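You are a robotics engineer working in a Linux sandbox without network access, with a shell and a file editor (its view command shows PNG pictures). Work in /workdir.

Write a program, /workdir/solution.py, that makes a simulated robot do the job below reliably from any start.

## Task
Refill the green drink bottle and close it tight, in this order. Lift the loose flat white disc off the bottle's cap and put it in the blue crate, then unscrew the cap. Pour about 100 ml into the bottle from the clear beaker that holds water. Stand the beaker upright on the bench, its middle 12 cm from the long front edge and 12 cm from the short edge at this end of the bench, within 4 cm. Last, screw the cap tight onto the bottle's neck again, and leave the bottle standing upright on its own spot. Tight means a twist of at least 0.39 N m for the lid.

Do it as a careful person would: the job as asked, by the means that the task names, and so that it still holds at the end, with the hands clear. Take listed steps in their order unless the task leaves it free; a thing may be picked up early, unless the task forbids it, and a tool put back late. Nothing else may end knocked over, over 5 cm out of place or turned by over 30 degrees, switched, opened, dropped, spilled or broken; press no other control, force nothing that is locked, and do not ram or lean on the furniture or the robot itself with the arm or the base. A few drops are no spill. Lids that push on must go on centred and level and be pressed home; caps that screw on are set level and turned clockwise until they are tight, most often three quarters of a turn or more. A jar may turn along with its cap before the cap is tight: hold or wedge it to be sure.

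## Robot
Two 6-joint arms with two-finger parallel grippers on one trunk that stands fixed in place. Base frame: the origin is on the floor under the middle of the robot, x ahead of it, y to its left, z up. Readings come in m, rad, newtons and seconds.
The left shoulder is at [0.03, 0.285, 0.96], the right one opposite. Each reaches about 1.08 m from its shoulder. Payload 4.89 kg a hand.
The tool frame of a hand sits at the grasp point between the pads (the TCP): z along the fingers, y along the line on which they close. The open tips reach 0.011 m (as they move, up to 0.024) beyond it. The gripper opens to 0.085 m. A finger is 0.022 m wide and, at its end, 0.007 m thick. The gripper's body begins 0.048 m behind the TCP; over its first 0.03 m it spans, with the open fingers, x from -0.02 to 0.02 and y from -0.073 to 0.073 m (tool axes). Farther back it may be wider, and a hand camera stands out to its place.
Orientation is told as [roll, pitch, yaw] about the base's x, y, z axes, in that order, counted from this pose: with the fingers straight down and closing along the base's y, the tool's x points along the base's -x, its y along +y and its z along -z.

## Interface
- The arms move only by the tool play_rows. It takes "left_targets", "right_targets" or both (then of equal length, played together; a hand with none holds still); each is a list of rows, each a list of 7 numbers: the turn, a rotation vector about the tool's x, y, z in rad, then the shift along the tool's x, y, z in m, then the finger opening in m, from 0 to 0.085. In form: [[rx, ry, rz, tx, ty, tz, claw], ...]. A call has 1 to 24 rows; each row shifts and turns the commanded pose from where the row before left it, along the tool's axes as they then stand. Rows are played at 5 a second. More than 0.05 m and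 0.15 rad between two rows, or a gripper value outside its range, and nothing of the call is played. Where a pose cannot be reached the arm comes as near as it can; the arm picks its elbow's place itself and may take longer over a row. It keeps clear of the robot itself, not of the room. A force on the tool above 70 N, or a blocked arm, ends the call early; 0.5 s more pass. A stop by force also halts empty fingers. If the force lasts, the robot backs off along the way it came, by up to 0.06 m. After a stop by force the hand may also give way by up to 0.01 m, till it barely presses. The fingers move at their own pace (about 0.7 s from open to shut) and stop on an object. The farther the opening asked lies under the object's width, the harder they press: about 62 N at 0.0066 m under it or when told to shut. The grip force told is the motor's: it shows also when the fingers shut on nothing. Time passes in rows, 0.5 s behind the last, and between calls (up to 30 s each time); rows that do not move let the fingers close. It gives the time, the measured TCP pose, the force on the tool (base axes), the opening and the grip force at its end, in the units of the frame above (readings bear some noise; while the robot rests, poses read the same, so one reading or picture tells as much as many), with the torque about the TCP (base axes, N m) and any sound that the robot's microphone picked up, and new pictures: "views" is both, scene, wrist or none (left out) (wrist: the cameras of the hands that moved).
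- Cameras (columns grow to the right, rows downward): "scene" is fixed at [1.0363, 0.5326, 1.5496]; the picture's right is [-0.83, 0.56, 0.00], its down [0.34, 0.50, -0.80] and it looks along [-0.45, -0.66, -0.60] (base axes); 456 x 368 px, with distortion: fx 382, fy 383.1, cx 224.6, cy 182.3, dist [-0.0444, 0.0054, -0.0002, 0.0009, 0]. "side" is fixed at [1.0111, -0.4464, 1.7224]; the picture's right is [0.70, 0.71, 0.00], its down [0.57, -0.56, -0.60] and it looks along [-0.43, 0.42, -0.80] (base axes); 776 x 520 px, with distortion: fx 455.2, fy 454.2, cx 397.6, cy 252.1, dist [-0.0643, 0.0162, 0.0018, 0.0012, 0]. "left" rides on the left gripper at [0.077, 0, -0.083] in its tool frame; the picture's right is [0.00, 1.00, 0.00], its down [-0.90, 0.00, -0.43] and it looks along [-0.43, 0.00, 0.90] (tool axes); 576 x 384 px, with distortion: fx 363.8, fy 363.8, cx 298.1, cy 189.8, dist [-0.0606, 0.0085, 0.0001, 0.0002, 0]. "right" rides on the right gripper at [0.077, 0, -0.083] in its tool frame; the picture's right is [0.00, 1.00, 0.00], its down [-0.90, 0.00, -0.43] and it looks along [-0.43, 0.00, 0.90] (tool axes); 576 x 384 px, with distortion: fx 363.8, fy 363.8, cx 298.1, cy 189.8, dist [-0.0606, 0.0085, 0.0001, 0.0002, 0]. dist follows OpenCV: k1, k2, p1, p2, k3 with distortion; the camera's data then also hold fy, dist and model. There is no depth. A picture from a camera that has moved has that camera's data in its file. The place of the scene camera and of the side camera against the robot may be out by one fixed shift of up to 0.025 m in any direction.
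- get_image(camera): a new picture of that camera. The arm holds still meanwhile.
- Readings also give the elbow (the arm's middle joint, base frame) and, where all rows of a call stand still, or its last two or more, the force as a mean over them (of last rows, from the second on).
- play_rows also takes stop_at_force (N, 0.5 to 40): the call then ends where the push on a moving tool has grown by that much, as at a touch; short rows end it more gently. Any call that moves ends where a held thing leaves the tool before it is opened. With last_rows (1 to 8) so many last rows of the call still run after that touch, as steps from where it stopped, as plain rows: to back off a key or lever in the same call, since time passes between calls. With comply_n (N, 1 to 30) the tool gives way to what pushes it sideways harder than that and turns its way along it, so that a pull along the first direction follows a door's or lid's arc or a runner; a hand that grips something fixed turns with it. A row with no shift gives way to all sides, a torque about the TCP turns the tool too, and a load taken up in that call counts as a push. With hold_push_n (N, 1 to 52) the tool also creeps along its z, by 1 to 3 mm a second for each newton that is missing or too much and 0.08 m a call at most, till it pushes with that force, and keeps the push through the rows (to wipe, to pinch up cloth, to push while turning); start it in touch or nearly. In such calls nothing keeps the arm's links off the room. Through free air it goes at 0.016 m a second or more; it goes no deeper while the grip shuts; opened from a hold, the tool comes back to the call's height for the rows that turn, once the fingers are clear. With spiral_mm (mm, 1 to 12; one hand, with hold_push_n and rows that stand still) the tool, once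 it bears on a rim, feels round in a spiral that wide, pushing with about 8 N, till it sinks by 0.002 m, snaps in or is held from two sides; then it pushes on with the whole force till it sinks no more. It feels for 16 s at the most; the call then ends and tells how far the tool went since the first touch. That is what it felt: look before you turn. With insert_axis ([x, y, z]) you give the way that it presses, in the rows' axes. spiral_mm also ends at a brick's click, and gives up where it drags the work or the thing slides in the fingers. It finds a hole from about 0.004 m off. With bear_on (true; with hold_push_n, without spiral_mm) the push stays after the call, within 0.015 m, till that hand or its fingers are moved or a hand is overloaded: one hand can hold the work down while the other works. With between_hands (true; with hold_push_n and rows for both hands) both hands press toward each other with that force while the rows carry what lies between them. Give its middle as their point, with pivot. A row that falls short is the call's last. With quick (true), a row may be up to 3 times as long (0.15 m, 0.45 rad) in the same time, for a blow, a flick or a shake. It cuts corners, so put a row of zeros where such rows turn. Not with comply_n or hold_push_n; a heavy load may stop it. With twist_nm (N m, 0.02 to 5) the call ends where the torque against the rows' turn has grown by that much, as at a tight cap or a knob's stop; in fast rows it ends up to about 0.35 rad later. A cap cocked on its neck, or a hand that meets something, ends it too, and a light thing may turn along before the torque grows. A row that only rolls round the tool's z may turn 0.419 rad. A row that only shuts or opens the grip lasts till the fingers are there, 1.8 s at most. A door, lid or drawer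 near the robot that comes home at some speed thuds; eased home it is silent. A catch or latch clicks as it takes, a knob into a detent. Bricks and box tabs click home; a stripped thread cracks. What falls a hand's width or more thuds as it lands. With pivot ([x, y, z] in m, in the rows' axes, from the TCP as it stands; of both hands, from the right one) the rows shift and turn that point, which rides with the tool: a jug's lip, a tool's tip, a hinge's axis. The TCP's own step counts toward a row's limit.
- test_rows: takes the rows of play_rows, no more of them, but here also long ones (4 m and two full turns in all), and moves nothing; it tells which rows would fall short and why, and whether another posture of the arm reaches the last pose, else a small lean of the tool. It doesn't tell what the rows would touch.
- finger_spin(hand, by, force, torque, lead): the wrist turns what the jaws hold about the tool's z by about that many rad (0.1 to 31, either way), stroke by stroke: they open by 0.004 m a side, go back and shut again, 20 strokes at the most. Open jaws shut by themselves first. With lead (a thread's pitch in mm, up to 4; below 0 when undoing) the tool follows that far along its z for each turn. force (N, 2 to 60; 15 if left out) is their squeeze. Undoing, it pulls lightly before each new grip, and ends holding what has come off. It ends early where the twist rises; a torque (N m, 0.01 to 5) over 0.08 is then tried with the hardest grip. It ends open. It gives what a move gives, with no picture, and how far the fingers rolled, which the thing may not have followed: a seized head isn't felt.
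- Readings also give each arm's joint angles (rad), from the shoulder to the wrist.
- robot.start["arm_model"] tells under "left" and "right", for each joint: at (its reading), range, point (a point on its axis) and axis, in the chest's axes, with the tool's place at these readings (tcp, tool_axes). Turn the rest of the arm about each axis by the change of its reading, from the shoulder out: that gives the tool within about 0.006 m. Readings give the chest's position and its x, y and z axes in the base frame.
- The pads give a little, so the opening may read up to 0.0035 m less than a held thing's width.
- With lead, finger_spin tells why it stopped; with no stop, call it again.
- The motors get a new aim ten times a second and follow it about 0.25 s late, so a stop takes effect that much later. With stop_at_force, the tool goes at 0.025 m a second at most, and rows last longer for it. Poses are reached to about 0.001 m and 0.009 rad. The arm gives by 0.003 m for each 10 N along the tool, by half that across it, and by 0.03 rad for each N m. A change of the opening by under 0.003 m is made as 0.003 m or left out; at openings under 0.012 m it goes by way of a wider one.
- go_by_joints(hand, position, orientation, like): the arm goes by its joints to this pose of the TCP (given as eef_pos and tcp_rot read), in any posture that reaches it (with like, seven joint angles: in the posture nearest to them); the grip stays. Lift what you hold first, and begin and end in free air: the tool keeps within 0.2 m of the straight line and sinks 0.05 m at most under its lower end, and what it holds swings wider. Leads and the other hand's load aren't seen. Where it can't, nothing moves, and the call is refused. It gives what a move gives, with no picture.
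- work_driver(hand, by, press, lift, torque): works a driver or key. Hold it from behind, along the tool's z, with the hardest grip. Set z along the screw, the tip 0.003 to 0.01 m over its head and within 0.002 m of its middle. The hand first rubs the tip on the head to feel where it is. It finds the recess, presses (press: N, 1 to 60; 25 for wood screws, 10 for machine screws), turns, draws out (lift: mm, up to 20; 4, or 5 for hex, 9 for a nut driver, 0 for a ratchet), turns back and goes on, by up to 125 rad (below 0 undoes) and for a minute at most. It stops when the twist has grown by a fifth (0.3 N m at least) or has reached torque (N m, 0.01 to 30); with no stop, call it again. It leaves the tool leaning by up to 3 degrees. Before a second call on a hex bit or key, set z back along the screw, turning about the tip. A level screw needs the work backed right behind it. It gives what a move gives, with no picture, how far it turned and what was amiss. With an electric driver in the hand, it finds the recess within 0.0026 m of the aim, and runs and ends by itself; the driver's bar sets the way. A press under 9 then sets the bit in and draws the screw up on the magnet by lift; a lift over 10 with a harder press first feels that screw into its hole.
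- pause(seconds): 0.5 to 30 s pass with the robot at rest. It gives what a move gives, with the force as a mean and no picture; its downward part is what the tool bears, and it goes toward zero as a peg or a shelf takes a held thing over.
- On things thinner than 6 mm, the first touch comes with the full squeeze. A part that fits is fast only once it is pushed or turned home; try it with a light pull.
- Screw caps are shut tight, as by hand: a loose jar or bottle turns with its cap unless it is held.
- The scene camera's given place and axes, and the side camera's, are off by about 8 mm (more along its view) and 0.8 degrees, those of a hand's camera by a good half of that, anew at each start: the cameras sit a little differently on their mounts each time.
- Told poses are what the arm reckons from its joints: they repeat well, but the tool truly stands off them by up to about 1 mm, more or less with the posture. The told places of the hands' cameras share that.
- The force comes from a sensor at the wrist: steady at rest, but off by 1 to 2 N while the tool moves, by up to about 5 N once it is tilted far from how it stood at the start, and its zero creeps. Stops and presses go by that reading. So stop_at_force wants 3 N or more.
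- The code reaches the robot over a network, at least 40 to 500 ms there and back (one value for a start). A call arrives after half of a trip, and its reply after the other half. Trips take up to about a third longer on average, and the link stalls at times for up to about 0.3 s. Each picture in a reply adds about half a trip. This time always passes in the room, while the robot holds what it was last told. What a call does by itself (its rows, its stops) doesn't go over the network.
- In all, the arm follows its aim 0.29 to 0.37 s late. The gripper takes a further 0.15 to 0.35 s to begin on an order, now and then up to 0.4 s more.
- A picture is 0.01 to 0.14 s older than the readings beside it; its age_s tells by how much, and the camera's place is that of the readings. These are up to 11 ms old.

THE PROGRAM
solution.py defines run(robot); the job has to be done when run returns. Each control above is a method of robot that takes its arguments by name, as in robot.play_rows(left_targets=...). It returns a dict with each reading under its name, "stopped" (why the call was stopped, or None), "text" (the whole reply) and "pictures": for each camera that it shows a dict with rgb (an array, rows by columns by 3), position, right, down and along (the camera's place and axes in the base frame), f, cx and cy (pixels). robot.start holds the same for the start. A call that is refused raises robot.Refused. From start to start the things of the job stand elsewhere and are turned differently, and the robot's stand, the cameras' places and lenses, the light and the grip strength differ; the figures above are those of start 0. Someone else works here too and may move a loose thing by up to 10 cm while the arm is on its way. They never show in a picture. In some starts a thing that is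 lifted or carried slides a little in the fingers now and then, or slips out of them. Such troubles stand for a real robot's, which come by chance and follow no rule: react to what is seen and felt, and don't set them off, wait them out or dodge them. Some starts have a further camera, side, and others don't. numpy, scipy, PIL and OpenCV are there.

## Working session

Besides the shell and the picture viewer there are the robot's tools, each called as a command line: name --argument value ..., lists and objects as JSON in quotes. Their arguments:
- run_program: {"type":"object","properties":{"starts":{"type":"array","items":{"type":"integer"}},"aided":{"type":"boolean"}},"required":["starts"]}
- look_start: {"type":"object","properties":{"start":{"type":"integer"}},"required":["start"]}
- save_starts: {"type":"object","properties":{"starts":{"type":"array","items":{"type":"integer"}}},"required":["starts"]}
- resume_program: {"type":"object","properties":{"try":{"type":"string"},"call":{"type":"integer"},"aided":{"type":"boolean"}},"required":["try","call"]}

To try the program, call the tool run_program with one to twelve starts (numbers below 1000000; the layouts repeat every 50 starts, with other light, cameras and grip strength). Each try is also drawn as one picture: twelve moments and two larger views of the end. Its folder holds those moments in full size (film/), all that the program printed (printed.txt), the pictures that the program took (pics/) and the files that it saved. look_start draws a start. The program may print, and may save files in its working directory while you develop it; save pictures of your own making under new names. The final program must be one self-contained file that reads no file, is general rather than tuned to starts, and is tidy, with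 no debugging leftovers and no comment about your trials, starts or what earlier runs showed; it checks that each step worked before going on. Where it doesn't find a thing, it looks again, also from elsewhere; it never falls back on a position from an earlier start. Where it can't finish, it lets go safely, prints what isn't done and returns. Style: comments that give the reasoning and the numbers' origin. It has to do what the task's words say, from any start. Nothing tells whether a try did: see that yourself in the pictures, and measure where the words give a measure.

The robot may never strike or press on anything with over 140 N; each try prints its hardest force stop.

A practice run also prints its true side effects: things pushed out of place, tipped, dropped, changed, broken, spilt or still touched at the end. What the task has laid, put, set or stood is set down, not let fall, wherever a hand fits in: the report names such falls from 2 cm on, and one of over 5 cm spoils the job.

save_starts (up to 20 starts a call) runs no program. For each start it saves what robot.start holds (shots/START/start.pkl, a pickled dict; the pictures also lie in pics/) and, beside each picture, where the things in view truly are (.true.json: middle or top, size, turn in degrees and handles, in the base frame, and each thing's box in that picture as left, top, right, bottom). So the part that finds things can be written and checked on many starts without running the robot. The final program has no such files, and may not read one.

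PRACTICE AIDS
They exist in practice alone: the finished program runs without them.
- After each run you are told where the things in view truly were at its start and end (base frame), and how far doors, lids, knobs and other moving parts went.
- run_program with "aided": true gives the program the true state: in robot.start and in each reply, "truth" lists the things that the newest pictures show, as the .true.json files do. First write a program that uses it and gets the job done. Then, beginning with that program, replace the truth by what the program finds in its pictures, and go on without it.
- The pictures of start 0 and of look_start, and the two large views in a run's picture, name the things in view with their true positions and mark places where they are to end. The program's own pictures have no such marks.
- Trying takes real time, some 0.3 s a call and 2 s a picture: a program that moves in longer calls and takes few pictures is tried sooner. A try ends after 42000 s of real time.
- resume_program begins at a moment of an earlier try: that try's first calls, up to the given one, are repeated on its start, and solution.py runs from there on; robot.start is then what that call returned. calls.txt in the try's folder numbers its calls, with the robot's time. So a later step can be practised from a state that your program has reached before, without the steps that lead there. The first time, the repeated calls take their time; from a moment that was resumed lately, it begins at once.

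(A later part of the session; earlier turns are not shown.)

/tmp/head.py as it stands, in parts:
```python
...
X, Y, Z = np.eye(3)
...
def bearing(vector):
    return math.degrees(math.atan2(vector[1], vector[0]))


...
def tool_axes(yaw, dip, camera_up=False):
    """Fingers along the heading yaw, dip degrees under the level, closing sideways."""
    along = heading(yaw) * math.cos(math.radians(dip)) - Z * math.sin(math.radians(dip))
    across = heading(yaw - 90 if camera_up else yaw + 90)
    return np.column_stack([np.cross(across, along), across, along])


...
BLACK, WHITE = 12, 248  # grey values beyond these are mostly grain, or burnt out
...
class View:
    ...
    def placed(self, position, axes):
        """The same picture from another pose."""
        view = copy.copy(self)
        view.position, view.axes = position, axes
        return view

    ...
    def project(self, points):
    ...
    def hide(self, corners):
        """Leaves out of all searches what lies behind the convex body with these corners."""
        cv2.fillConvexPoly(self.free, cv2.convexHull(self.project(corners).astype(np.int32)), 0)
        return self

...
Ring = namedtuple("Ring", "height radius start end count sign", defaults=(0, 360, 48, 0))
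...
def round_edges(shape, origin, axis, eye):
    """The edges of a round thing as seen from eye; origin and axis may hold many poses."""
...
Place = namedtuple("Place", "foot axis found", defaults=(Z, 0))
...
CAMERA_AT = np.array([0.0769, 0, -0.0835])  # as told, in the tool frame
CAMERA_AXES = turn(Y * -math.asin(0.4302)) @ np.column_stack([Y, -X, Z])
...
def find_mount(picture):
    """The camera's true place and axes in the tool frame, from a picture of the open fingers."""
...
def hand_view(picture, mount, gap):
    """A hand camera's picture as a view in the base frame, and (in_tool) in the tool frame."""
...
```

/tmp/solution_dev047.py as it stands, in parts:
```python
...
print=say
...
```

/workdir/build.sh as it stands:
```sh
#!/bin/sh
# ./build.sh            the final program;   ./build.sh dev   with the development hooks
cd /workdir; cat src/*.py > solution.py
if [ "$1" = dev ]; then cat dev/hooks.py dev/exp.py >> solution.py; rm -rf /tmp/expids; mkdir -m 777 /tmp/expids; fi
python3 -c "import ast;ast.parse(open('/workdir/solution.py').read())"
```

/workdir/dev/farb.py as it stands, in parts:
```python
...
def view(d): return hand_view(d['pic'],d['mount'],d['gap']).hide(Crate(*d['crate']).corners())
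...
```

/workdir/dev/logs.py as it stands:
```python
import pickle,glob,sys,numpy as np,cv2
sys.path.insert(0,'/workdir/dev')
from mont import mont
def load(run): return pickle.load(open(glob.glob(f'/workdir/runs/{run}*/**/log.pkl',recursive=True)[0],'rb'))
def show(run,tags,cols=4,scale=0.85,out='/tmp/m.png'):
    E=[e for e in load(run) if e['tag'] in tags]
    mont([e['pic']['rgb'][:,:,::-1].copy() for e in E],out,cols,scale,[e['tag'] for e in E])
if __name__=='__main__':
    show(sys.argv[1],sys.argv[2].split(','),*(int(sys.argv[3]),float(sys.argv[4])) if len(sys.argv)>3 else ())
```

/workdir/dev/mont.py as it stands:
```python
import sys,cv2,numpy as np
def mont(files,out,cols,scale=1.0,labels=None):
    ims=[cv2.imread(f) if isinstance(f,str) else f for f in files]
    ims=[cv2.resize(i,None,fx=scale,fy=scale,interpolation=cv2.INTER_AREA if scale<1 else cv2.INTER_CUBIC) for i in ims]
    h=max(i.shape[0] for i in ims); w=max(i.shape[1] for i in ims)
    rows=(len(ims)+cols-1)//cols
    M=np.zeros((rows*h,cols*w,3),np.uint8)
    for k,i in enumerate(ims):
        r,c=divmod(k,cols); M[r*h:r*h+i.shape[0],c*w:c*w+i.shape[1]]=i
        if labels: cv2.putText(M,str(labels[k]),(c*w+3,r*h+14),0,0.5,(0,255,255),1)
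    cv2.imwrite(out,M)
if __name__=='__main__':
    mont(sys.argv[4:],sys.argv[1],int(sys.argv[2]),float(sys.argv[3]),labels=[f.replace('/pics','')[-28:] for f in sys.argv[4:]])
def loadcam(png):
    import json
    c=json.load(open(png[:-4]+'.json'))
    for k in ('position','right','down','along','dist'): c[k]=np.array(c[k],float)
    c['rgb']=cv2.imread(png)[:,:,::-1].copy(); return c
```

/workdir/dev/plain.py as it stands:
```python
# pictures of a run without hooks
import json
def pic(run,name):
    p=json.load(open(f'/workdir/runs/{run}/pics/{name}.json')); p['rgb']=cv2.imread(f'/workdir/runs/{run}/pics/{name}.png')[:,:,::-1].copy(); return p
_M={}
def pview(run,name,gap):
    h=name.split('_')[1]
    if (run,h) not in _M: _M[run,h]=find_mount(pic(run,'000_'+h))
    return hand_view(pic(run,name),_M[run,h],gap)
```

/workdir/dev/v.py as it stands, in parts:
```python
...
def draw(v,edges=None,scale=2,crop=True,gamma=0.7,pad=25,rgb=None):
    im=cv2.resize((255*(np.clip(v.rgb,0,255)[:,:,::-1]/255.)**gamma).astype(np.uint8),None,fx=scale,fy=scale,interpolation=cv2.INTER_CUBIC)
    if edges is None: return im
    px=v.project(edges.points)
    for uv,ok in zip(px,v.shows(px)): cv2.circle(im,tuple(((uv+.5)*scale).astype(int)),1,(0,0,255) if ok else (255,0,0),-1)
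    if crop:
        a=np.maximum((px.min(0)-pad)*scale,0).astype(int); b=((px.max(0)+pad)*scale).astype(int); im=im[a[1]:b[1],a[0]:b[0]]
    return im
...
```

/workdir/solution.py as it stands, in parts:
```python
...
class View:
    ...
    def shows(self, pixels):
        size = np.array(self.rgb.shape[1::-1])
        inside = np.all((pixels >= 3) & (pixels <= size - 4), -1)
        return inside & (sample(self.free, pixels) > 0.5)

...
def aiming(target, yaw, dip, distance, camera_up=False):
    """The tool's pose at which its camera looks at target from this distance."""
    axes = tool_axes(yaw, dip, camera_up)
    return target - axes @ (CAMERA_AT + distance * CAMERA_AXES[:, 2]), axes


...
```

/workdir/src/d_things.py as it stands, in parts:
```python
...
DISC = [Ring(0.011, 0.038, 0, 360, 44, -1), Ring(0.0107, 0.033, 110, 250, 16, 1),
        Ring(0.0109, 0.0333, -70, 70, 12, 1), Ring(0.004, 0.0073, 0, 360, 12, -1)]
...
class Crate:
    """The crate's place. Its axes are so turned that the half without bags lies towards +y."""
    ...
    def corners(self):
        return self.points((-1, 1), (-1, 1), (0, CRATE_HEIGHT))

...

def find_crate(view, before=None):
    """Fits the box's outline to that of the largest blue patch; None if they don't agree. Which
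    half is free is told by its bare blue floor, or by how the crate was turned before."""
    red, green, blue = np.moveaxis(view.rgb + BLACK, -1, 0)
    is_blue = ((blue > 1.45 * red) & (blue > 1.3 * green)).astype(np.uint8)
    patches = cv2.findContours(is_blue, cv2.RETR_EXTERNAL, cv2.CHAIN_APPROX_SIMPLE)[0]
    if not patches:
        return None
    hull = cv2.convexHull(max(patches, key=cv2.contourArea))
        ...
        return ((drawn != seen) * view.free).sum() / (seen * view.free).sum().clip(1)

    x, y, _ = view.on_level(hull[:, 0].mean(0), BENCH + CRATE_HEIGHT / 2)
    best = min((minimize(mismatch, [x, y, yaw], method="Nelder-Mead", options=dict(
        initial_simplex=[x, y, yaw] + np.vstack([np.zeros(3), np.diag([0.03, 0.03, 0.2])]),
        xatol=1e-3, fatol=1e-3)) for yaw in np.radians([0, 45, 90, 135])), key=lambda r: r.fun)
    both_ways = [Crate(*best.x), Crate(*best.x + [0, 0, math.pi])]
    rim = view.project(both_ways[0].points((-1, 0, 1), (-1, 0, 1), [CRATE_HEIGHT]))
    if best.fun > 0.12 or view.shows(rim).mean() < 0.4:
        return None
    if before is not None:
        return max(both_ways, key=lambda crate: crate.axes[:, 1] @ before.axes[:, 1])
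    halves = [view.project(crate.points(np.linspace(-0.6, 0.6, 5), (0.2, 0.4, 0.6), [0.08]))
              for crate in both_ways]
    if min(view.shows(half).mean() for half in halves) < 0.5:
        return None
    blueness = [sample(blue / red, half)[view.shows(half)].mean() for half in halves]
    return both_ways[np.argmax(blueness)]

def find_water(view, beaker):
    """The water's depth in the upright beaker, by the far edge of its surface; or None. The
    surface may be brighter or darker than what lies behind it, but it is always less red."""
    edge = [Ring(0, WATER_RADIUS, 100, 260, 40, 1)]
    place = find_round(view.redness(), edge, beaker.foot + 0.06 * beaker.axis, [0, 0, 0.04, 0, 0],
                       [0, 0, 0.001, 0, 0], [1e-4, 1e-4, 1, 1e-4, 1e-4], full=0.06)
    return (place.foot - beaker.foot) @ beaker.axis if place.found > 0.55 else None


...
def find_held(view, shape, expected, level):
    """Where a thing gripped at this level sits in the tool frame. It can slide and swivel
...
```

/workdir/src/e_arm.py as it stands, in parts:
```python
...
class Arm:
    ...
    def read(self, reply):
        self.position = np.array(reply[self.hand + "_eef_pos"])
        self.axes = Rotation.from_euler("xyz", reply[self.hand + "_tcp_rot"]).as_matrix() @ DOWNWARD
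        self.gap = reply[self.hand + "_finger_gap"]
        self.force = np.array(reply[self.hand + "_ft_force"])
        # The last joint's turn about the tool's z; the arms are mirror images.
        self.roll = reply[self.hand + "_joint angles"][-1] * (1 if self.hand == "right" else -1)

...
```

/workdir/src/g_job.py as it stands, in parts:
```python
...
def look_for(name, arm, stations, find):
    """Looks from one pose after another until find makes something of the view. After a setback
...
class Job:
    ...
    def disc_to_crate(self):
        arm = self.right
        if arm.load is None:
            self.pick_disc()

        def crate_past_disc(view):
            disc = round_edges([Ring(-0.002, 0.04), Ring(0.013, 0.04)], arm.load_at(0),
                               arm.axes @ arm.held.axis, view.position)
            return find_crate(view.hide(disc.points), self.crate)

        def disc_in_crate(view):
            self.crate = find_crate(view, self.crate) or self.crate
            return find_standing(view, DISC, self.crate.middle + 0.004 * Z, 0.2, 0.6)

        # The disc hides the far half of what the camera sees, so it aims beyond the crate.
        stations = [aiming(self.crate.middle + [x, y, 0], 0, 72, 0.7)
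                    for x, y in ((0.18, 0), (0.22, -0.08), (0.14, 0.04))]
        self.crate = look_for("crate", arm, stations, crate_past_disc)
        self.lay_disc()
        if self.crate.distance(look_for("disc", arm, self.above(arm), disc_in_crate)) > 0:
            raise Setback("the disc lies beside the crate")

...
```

```bash
cd /workdir && sed -n 15,45p runs/063_start616/calls.txt | tr '\n' ';'; python3 dev/mont.py /tmp/m.png 3 0.9 runs/063_start616/pics/{002,017,027,037,039,052}_right.png
```

```text
15 21.4 s play_rows;16 24.2 s play_rows;17 25.9 s play_rows;18 28.6 s play_rows;19 28.7 s test_rows;20 30.0 s play_rows;21 33.4 s play_rows;22 33.5 s get_image;23 37.2 s play_rows;24 39.5 s play_rows;25 42.7 s play_rows;26 42.8 s test_rows;27 45.3 s play_rows;28 48.9 s play_rows;29 49.0 s get_image;30 51.0 s play_rows;31 51.1 s get_image;32 55.0 s play_rows;33 57.2 s play_rows;34 62.0 s play_rows;35 66.0 s play_rows;36 67.5 s play_rows;37 67.6 s test_rows;38 70.5 s play_rows;39 74.1 s play_rows;40 74.2 s get_image;41 77.0 s play_rows;42 80.6 s go_by_joints;43 81.5 s play_rows;44 81.6 s get_image;45 84.5 s play_rows;
```

View /tmp/m.png

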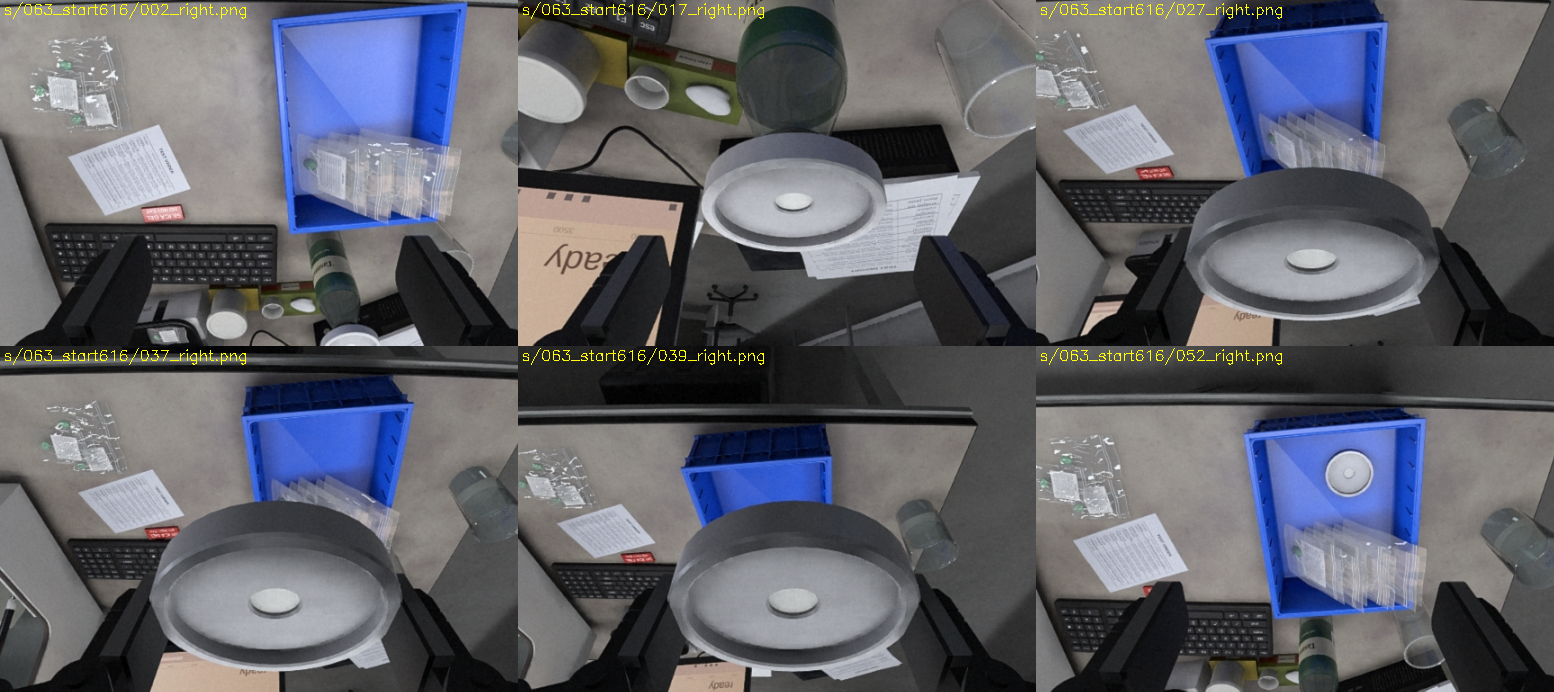

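View /workdir/runs/063_start616/film.png

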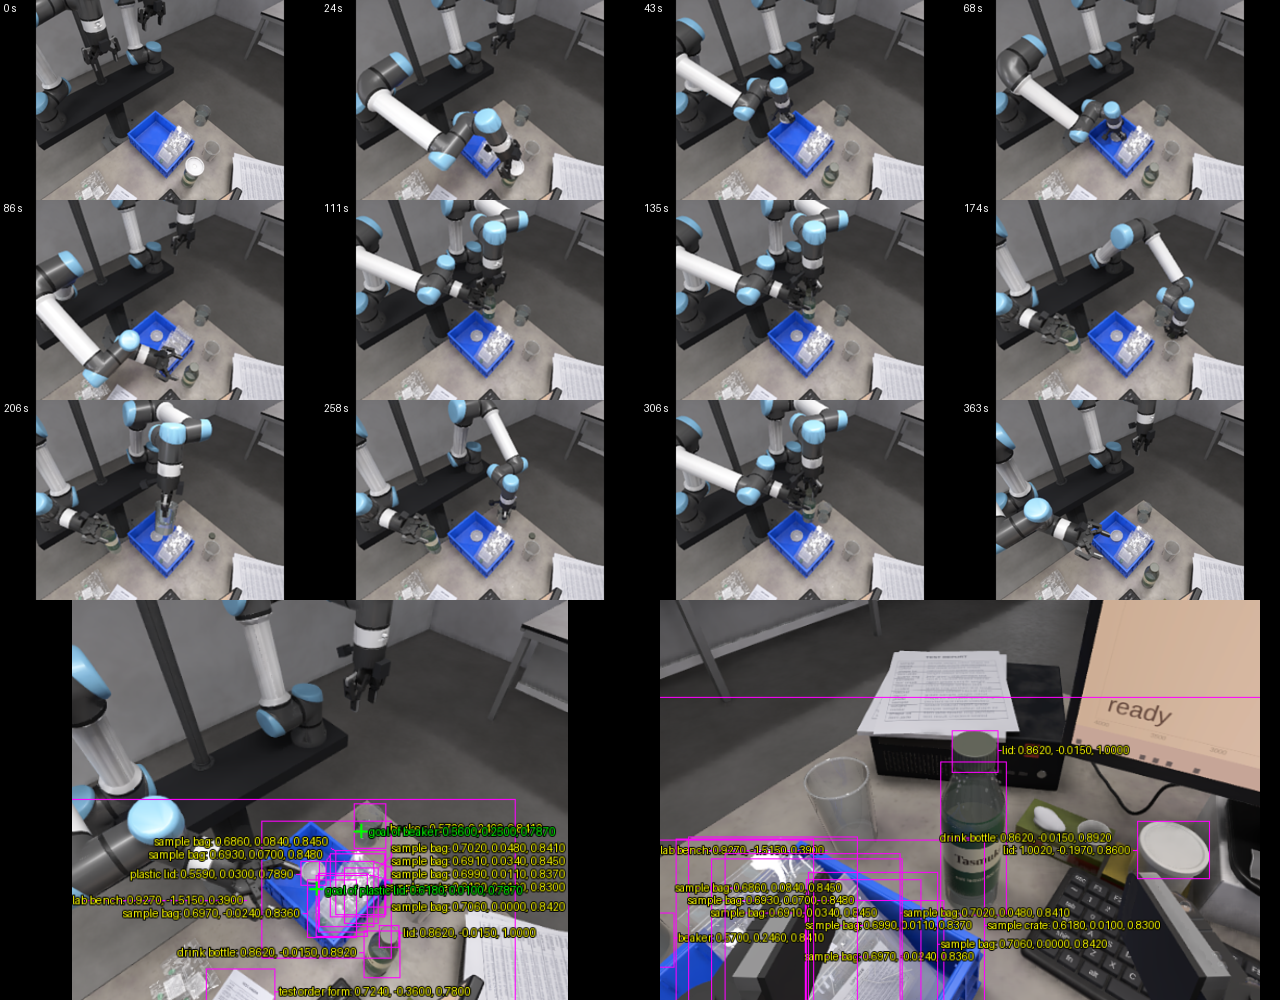

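```bash
cd /workdir && cat > /tmp/c.py <<'EOF'
exec(open('/workdir/dev/v.py').read()); exec(open('/workdir/dev/plain.py').read())
r='063_start616'
c0=find_crate(pview(r,'002_right',.085)); print('002',c0.middle*1000,bearing(c0.axes[:,0]))
def tcp(n):
    P=pic(r,n); R=np.column_stack([P['right'],P['down'],P['along']])@CAMERA_AXES.T; return np.array(P['position'])-R@CAMERA_AT,R
ax=np.array(tool_axes(22,62)); foot=(-(0.0055*Z-0.003*ax[:,2]))@ax; axis=Z@ax
c=c0; ims=[]
for n in ('027_right','037_right','039_right'):
    v=pview(r,n,.074); p,R=tcp(n)
    disc=round_edges([Ring(-0.002,0.04),Ring(0.013,0.04)],p+R@foot,R@axis,v.position); v.hide(disc.points)
    c1=find_crate(v,c); print(n,c1 and (c1.middle*1000,bearing(c1.axes[:,0])))
    im=draw(v,None,scale=1); 
    if c1:
        c=c1
        for uv in v.project(c1.corners()): cv2.circle(im,tuple(uv.astype(int)),3,(0,0,255),-1)
    im[v.free<0.5]//=2; ims.append(im)
    h=find_held(v.placed(v.position,v.axes) if 0 else pview(r,n,.074),DISC,Place(foot,axis),0.0055); print('   disc',h.foot*1000,h.axis,h.found,'expected',foot*1000,axis)
c1=find_crate(pview(r,'052_right',.085),c); print('052',c1.middle*1000,bearing(c1.axes[:,0]))
cv2.imwrite('/tmp/m.png',np.hstack(ims))
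EOF
python3 /tmp/c.py
```

```text
002 [618.31   9.02 780.  ] 95.464168483705
027_right (array([536. ,   0.5, 780. ]), 95.38413340192469)
   disc [ 4.86 -0.06  9.88] [-0.37 -0.01 -0.93] 0.7230769230769231 expected [ 2.58 -0.    7.86] [-0.47  0.   -0.88]
037_right None
   disc [ 4.94 -0.06 11.43] [-0.28 -0.01 -0.96] 0.7878787878787878 expected [ 2.58 -0.    7.86] [-0.47  0.   -0.88]
039_right None
   disc [ 5.05 -0.05 11.29] [-0.28 -0.01 -0.96] 0.696969696969697 expected [ 2.58 -0.    7.86] [-0.47  0.   -0.88]
052 [620.42   8.29 780.  ] 95.77866976169496
```

View /tmp/m.png

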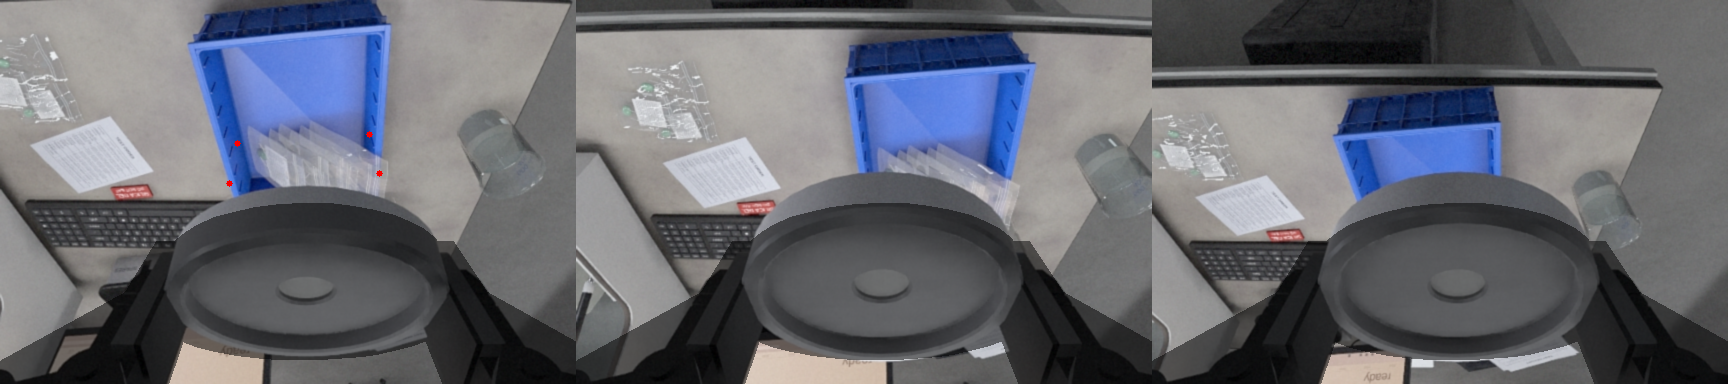

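```bash
cd /workdir && cat > dev/crates.py <<'EOF'
# the looks at the crate past the held disc, from all runs since 029
exec(open('/workdir/dev/v.py').read()); exec(open('/workdir/dev/plain.py').read())
OUT=[]
for d in sorted(glob.glob('/workdir/runs/*')):
    r=os.path.basename(d)
    if r<'029' or not os.path.exists(d+'/pics/000_right.png'): continue
    names=sorted(os.path.basename(f)[:-4] for f in glob.glob(f'{d}/pics/*_right.png'))[1:12]
    first=None; past=[]; after=None
    for n in names:
        P=pic(r,n); R=np.column_stack([P['right'],P['down'],P['along']])@CAMERA_AXES.T
        dip=math.degrees(math.asin(min(1,-R[2,2])))
        if abs(dip-72)<1.2: past.append(P)
        elif dip>88 and not past and first is None: first=P
        elif dip>88 and past and after is None: after=P
    if first is None or not past or after is None: continue
    M=find_mount(pic(r,'000_right'))
    if M is None: continue
    c0=find_crate(hand_view(first,M,.085))
    if c0 is None: continue
    c1=find_crate(hand_view(after,M,.085),c0)
    val=lambda c: c and np.r_[c.middle[:2],math.radians(bearing(c.axes[:,0]))]
    OUT.append(dict(run=r,M=M,past=past,c0=val(c0),c1=val(c1)))
pickle.dump(OUT,open('/tmp/crates.pkl','wb')); print(len(OUT))
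EOF
cat > dev/crates_eval.py <<'EOF'
exec(open('/workdir/dev/v.py').read())
if len(sys.argv)>1: exec(open(sys.argv[1]).read())
ax=np.array(tool_axes(22,62)); foot=(-(0.0055*Z-0.003*ax[:,2]))@ax; axis=Z@ax
def past(o,P):
    R=np.column_stack([P['right'],P['down'],P['along']])@CAMERA_AXES.T; p=np.array(P['position'])-R@CAMERA_AT
    v=hand_view(P,o['M'],.074)
    return v.hide(round_edges([Ring(-0.002,0.04),Ring(0.013,0.04)],p+R@foot,R@axis,v.position).points)
D=pickle.load(open('/tmp/crates.pkl','rb'))
if __name__=='__main__':
  E=[]
  for o in D:
    if o['c1'] is not None and np.linalg.norm(o['c1'][:2]-o['c0'][:2])>0.01: print(o['run'],'crate moved',(o['c1']-o['c0'])*1000)
    for k,P in enumerate(o['past']):
        c=find_crate(past(o,P),Crate(*o['c0'])); e=None if c is None else (c.middle[:2]-(o['c0'] if o['c1'] is None else o['c1'])[:2])*1000
        if e is not None: E.append(np.linalg.norm(e))
        if e is None or E[-1]>12: print(o['run'],k,'yaw %.0f'%math.degrees(o['c0'][2]),e,flush=True)
  print(len(E),np.percentile(E,[50,90,95,100]))
EOF
python3 dev/crates.py && python3 dev/crates_eval.py
```

```text
114
063_start616 0 yaw 95 [-84.42  -7.79]
063_start616 1 yaw 95 None
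063_start616 2 yaw 95 None
114 [ 1.3   2.32  2.55 84.78]
```

```bash
cd /workdir && cat > /tmp/c2.py <<'EOF'
__name__='x'; import sys; sys.argv=sys.argv[:1]
exec(open('/workdir/dev/crates_eval.py').read())
def mm(view):
    red, green, blue = np.moveaxis(view.rgb + BLACK, -1, 0)
    is_blue = ((blue > 1.45 * red) & (blue > 1.3 * green)).astype(np.uint8)
    patches = cv2.findContours(is_blue, cv2.RETR_EXTERNAL, cv2.CHAIN_APPROX_SIMPLE)[0]
    hull = cv2.convexHull(max(patches, key=cv2.contourArea)); seen = cv2.fillConvexPoly(np.zeros_like(is_blue), hull, 1)
    def mismatch(values):
        corners = view.project(Crate(*values).corners())
        drawn = cv2.fillConvexPoly(np.zeros_like(seen), cv2.convexHull((corners * 16).astype(np.int32)), 1, shift=4)
        return ((drawn != seen) * view.free).sum() / (seen * view.free).sum().clip(1)
    return mismatch
R=[]
for o in D:
    m=mm(past(o,o['past'][0])); c=o['c0']; L=Crate(*c).axes[:2,1]
    row=[m(c+np.r_[s*L,0]) for s in (-0.1,-0.08,-0.04,-0.02,0,0.02,0.04,0.08,0.1)]; R.append(row)
    if min(row[2],row[6])<row[4]+0.06 or row[4]>0.05: print(o['run'],'yaw %.0f'%math.degrees(c[2]),np.round(row,3).tolist())
print(np.percentile(R,[0,50,100],axis=0).round(3))
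EOF
python3 /tmp/c2.py
```

```text
029_start25 yaw 83 [0.4580000042915344, 0.3840000033378601, 0.2160000056028366, 0.12300000339746475, 0.03700000047683716, 0.07100000232458115, 0.08500000089406967, 0.12099999934434891, 0.1509999930858612]
029_start26 yaw -94 [0.19099999964237213, 0.1469999998807907, 0.07599999755620956, 0.06300000101327896, 0.017999999225139618, 0.10700000077486038, 0.19599999487400055, 0.3540000021457672, 0.42500001192092896]
037_start307 yaw 84 [0.46700000762939453, 0.3919999897480011, 0.22699999809265137, 0.13300000131130219, 0.03999999910593033, 0.08299999684095383, 0.09799999743700027, 0.12700000405311584, 0.15600000321865082]
037_start310 yaw 94 [0.5550000071525574, 0.47600001096725464, 0.3009999990463257, 0.20399999618530273, 0.10199999809265137, 0.15600000321865082, 0.164000004529953, 0.11599999666213989, 0.11900000274181366]
037_start316 yaw 95 [0.4690000116825104, 0.39500001072883606, 0.2329999953508377, 0.1420000046491623, 0.06599999964237213, 0.14300000667572021, 0.15199999511241913, 0.19200000166893005, 0.22699999809265137]
037_start326 yaw -94 [0.08500000089406967, 0.050999999046325684, 0.0430000014603138, 0.03799999877810478, 0.012000000104308128, 0.09799999743700027, 0.19599999487400055, 0.37299999594688416, 0.4519999921321869]
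038_start405 yaw 96 [0.5120000243186951, 0.4339999854564667, 0.2590000033378601, 0.16099999845027924, 0.06300000101327896, 0.12099999934434891, 0.13500000536441803, 0.12099999934434891, 0.12999999523162842]
040_start25 yaw 83 [0.46000000834465027, 0.38499999046325684, 0.21699999272823334, 0.12399999797344208, 0.03400000184774399, 0.07199999690055847, 0.0860000029206276, 0.12099999934434891, 0.15000000596046448]
041_start33 yaw 83 [0.46000000834465027, 0.3880000114440918, 0.23000000417232513, 0.14100000262260437, 0.052000001072883606, 0.11800000071525574, 0.1509999930858612, 0.1940000057220459, 0.22599999606609344]
045_start20 yaw 81 [0.41600000858306885, 0.3400000035762787, 0.17100000381469727, 0.0989999994635582, 0.050999999046325684, 0.07599999755620956, 0.09700000286102295, 0.15600000321865082, 0.19699999690055847]
046_start25 yaw 83 [0.46399998664855957, 0.3880000114440918, 0.22200000286102295, 0.12700000405311584, 0.03799999877810478, 0.07800000160932541, 0.09300000220537186, 0.125, 0.15399999916553497]
060_start529 yaw 84 [0.45500001311302185, 0.3840000033378601, 0.22499999403953552, 0.1379999965429306, 0.050999999046325684, 0.12999999523162842, 0.16699999570846558, 0.20499999821186066, 0.2370000034570694]
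063_start606 yaw 72 [0.4690000116825104, 0.3930000066757202, 0.22300000488758087, 0.12999999523162842, 0.05299999937415123, 0.11699999868869781, 0.16599999368190765, 0.2329999953508377, 0.25699999928474426]
063_start616 yaw 95 [0.5759999752044678, 0.4970000088214874, 0.3199999928474426, 0.22300000488758087, 0.14000000059604645, 0.17900000512599945, 0.164000004529953, 0.10599999874830246, 0.11699999868869781]
[[0.09 0.05 0.04 0.04 0.01 0.06 0.09 0.11 0.12]
 [0.46 0.38 0.22 0.13 0.02 0.11 0.18 0.29 0.33]
 [0.68 0.55 0.32 0.22 0.14 0.18 0.29 0.56 0.7 ]]
```

```bash
cd /workdir && cat > /tmp/c3.py <<'EOF'
__name__='x'; import sys; sys.argv=sys.argv[:1]
exec(open('/workdir/dev/crates_eval.py').read())
src=open('/workdir/src/d_things.py').read(); fc=src[src.index('def find_crate'):src.index('def find_water')]
for W in (1,0.5,0.3):
    exec(fc.replace('((drawn != seen) * view.free)',f'(((seen > drawn) + {W} * (drawn > seen)) * view.free)').replace('    if best.fun > 0.12 or','    FUN.append(best.fun)\n    if best.fun > 9 or'))
    FUN=[]; E=[]; N=[]
    for o in D:
        for k,P in enumerate(o['past']):
            c=find_crate(past(o,P),Crate(*o['c0'])); e=999 if c is None else np.linalg.norm(c.middle[:2]-o['c0'][:2])*1000
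            E.append(e); N.append(f"{o['run'][9:]}/{k}")
    E=np.array(E); FUN=np.array(FUN)
    print('W',W,'err',np.percentile(E,[50,90,95]),[(N[i],round(E[i]),round(float(FUN[i]),3)) for i in np.argsort(-E)[:5]])
    print('     fun',[(N[i],round(E[i]),round(float(FUN[i]),3)) for i in np.argsort(-FUN)[:6]],flush=True)
EOF
python3 /tmp/c3.py
```

```text
W 1 err [1.39 2.33 2.57] [('616/0', 83, 0.105), ('33/0', 4, 0.041), ('316/0', 3, 0.052), ('641/0', 3, 0.036), ('208/0', 3, 0.033)]
     fun [('616/1', 1, 0.201), ('616/2', 2, 0.168), ('616/0', 83, 0.105), ('310/0', 1, 0.098), ('405/0', 1, 0.062), ('316/0', 3, 0.052)]
W 0.5 err [1.67 2.65 2.95] [('326/0', 999, 0.023), ('616/0', 70, 0.062), ('33/0', 4, 0.023), ('641/0', 3, 0.019), ('316/0', 3, 0.03)]
     fun [('616/1', 1, 0.104), ('616/2', 2, 0.086), ('616/0', 70, 0.062), ('310/0', 2, 0.053), ('147/0', 0, 0.038), ('147/0', 1, 0.037)]
W 0.3 err [2.   3.01 3.32] [('405/0', 70, 0.042), ('616/0', 64, 0.042), ('310/0', 21, 0.05), ('326/0', 9, 0.011), ('33/0', 4, 0.016)]
     fun [('616/1', 1, 0.065), ('616/2', 1, 0.054), ('310/0', 21, 0.05), ('405/0', 70, 0.042), ('616/0', 64, 0.042), ('147/0', 1, 0.038)]
```

```bash
cd /workdir && python3 - <<'EOF'
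p='src/d_things.py'; s=open(p).read()
old='''    if best.fun > 0.12 or view.shows(rim).mean() < 0.4:
'''
new='''    # Past a held thing, only a part of the crate is seen, and the bags may cover a fifth of that.
    if best.fun > (0.12 if before is None else 0.25) or view.shows(rim).mean() < 0.4:
'''
assert old in s; open(p,'w').write(s.replace(old,new))
p='src/g_job.py'; s=open(p).read()
old=s[s.index('        # The disc hides the far half of what'):s.index('        self.crate = look_for("crate", arm, stations, crate_past_disc)')]
new='''        # The disc hides the far half of what the camera sees, so it aims beyond the crate's middle,
        # but no farther than keeps the near end in the picture: one end has to be seen.
        stations = [aiming(self.crate.middle + [x, y, 0], 0, 72, 0.7)
                    for x, y in ((0.135, 0), (0.15, -0.08), (0.11, 0.04))]
'''
open(p,'w').write(s.replace(old,new))
EOF
./build.sh && cp solution.py dev/solution_064.py && diff dev/solution_063.py solution.py; awk 'length>100' solution.py; python3 -m pyflakes solution.py 2>&1 | head
```

```text
493c493,494
<     if best.fun > 0.12 or view.shows(rim).mean() < 0.4:
---
>     # Past a held thing, only a part of the crate is seen, and the bags may cover a fifth of that.
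>     if best.fun > (0.12 if before is None else 0.25) or view.shows(rim).mean() < 0.4:
534c535,537
<     def find(sag=0, tip=0):
---
>     def find(sag=0, reach=0):
>         # The beaker's flared lip tips it by a degree for each 2 mm that it sinks, or 5 mm it rises.
>         tip = math.radians(sag / (0.002 if sag > 0 else 0.005))
536,537c539,540
<                           [0.014, 0, 0.012, 0.27, 0], [0.002, 0.002, 0.002, 0.03, 0.02], spread,
<                           turn(math.radians(tip) * X) @ held_axes(expected), level,
---
>                           [0.014, 0, reach, 0.27, 0], [0.002, 0.002, 0.002, 0.03, 0.02], spread,
>                           turn(tip * X) @ held_axes(expected), level,
540,544c543,550
<     places = [find()]
<     if shape is HELD_BEAKER and places[0].found < 0.6:
<         # Once only its flared lip is left between the pads, it tips by a degree for each 2 mm.
<         places += [find(0.002 * tip, tip) for tip in range(3, 22, 3)]
<     return max(places, key=lambda place: place.found)
---
>     place = find(reach=0.012)
>     if shape is HELD_BEAKER and place.found < 0.75:
>         # The lip's close edges can feign a depth 3 mm or more off, so each depth is tried by
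>         # itself. The best of so many tries wins by chance too, unless it leads by a wide margin.
>         best = max(map(find, np.arange(-0.015, 0.043, 0.003)), key=lambda place: place.found)
>         if best.found > place.found + 0.09:
>             return best
>     return place
978c984,985
<         # The disc hides the far half of what the camera sees, so it aims beyond the crate.
---
>         # The disc hides the far half of what the camera sees, so it aims beyond the crate's middle,
>         # but no farther than keeps the near end in the picture: one end has to be seen.
980c987
<                     for x, y in ((0.18, 0), (0.22, -0.08), (0.14, 0.04))]
---
>                     for x, y in ((0.135, 0), (0.15, -0.08), (0.11, 0.04))]
python3.13: No module named pyflakes
```

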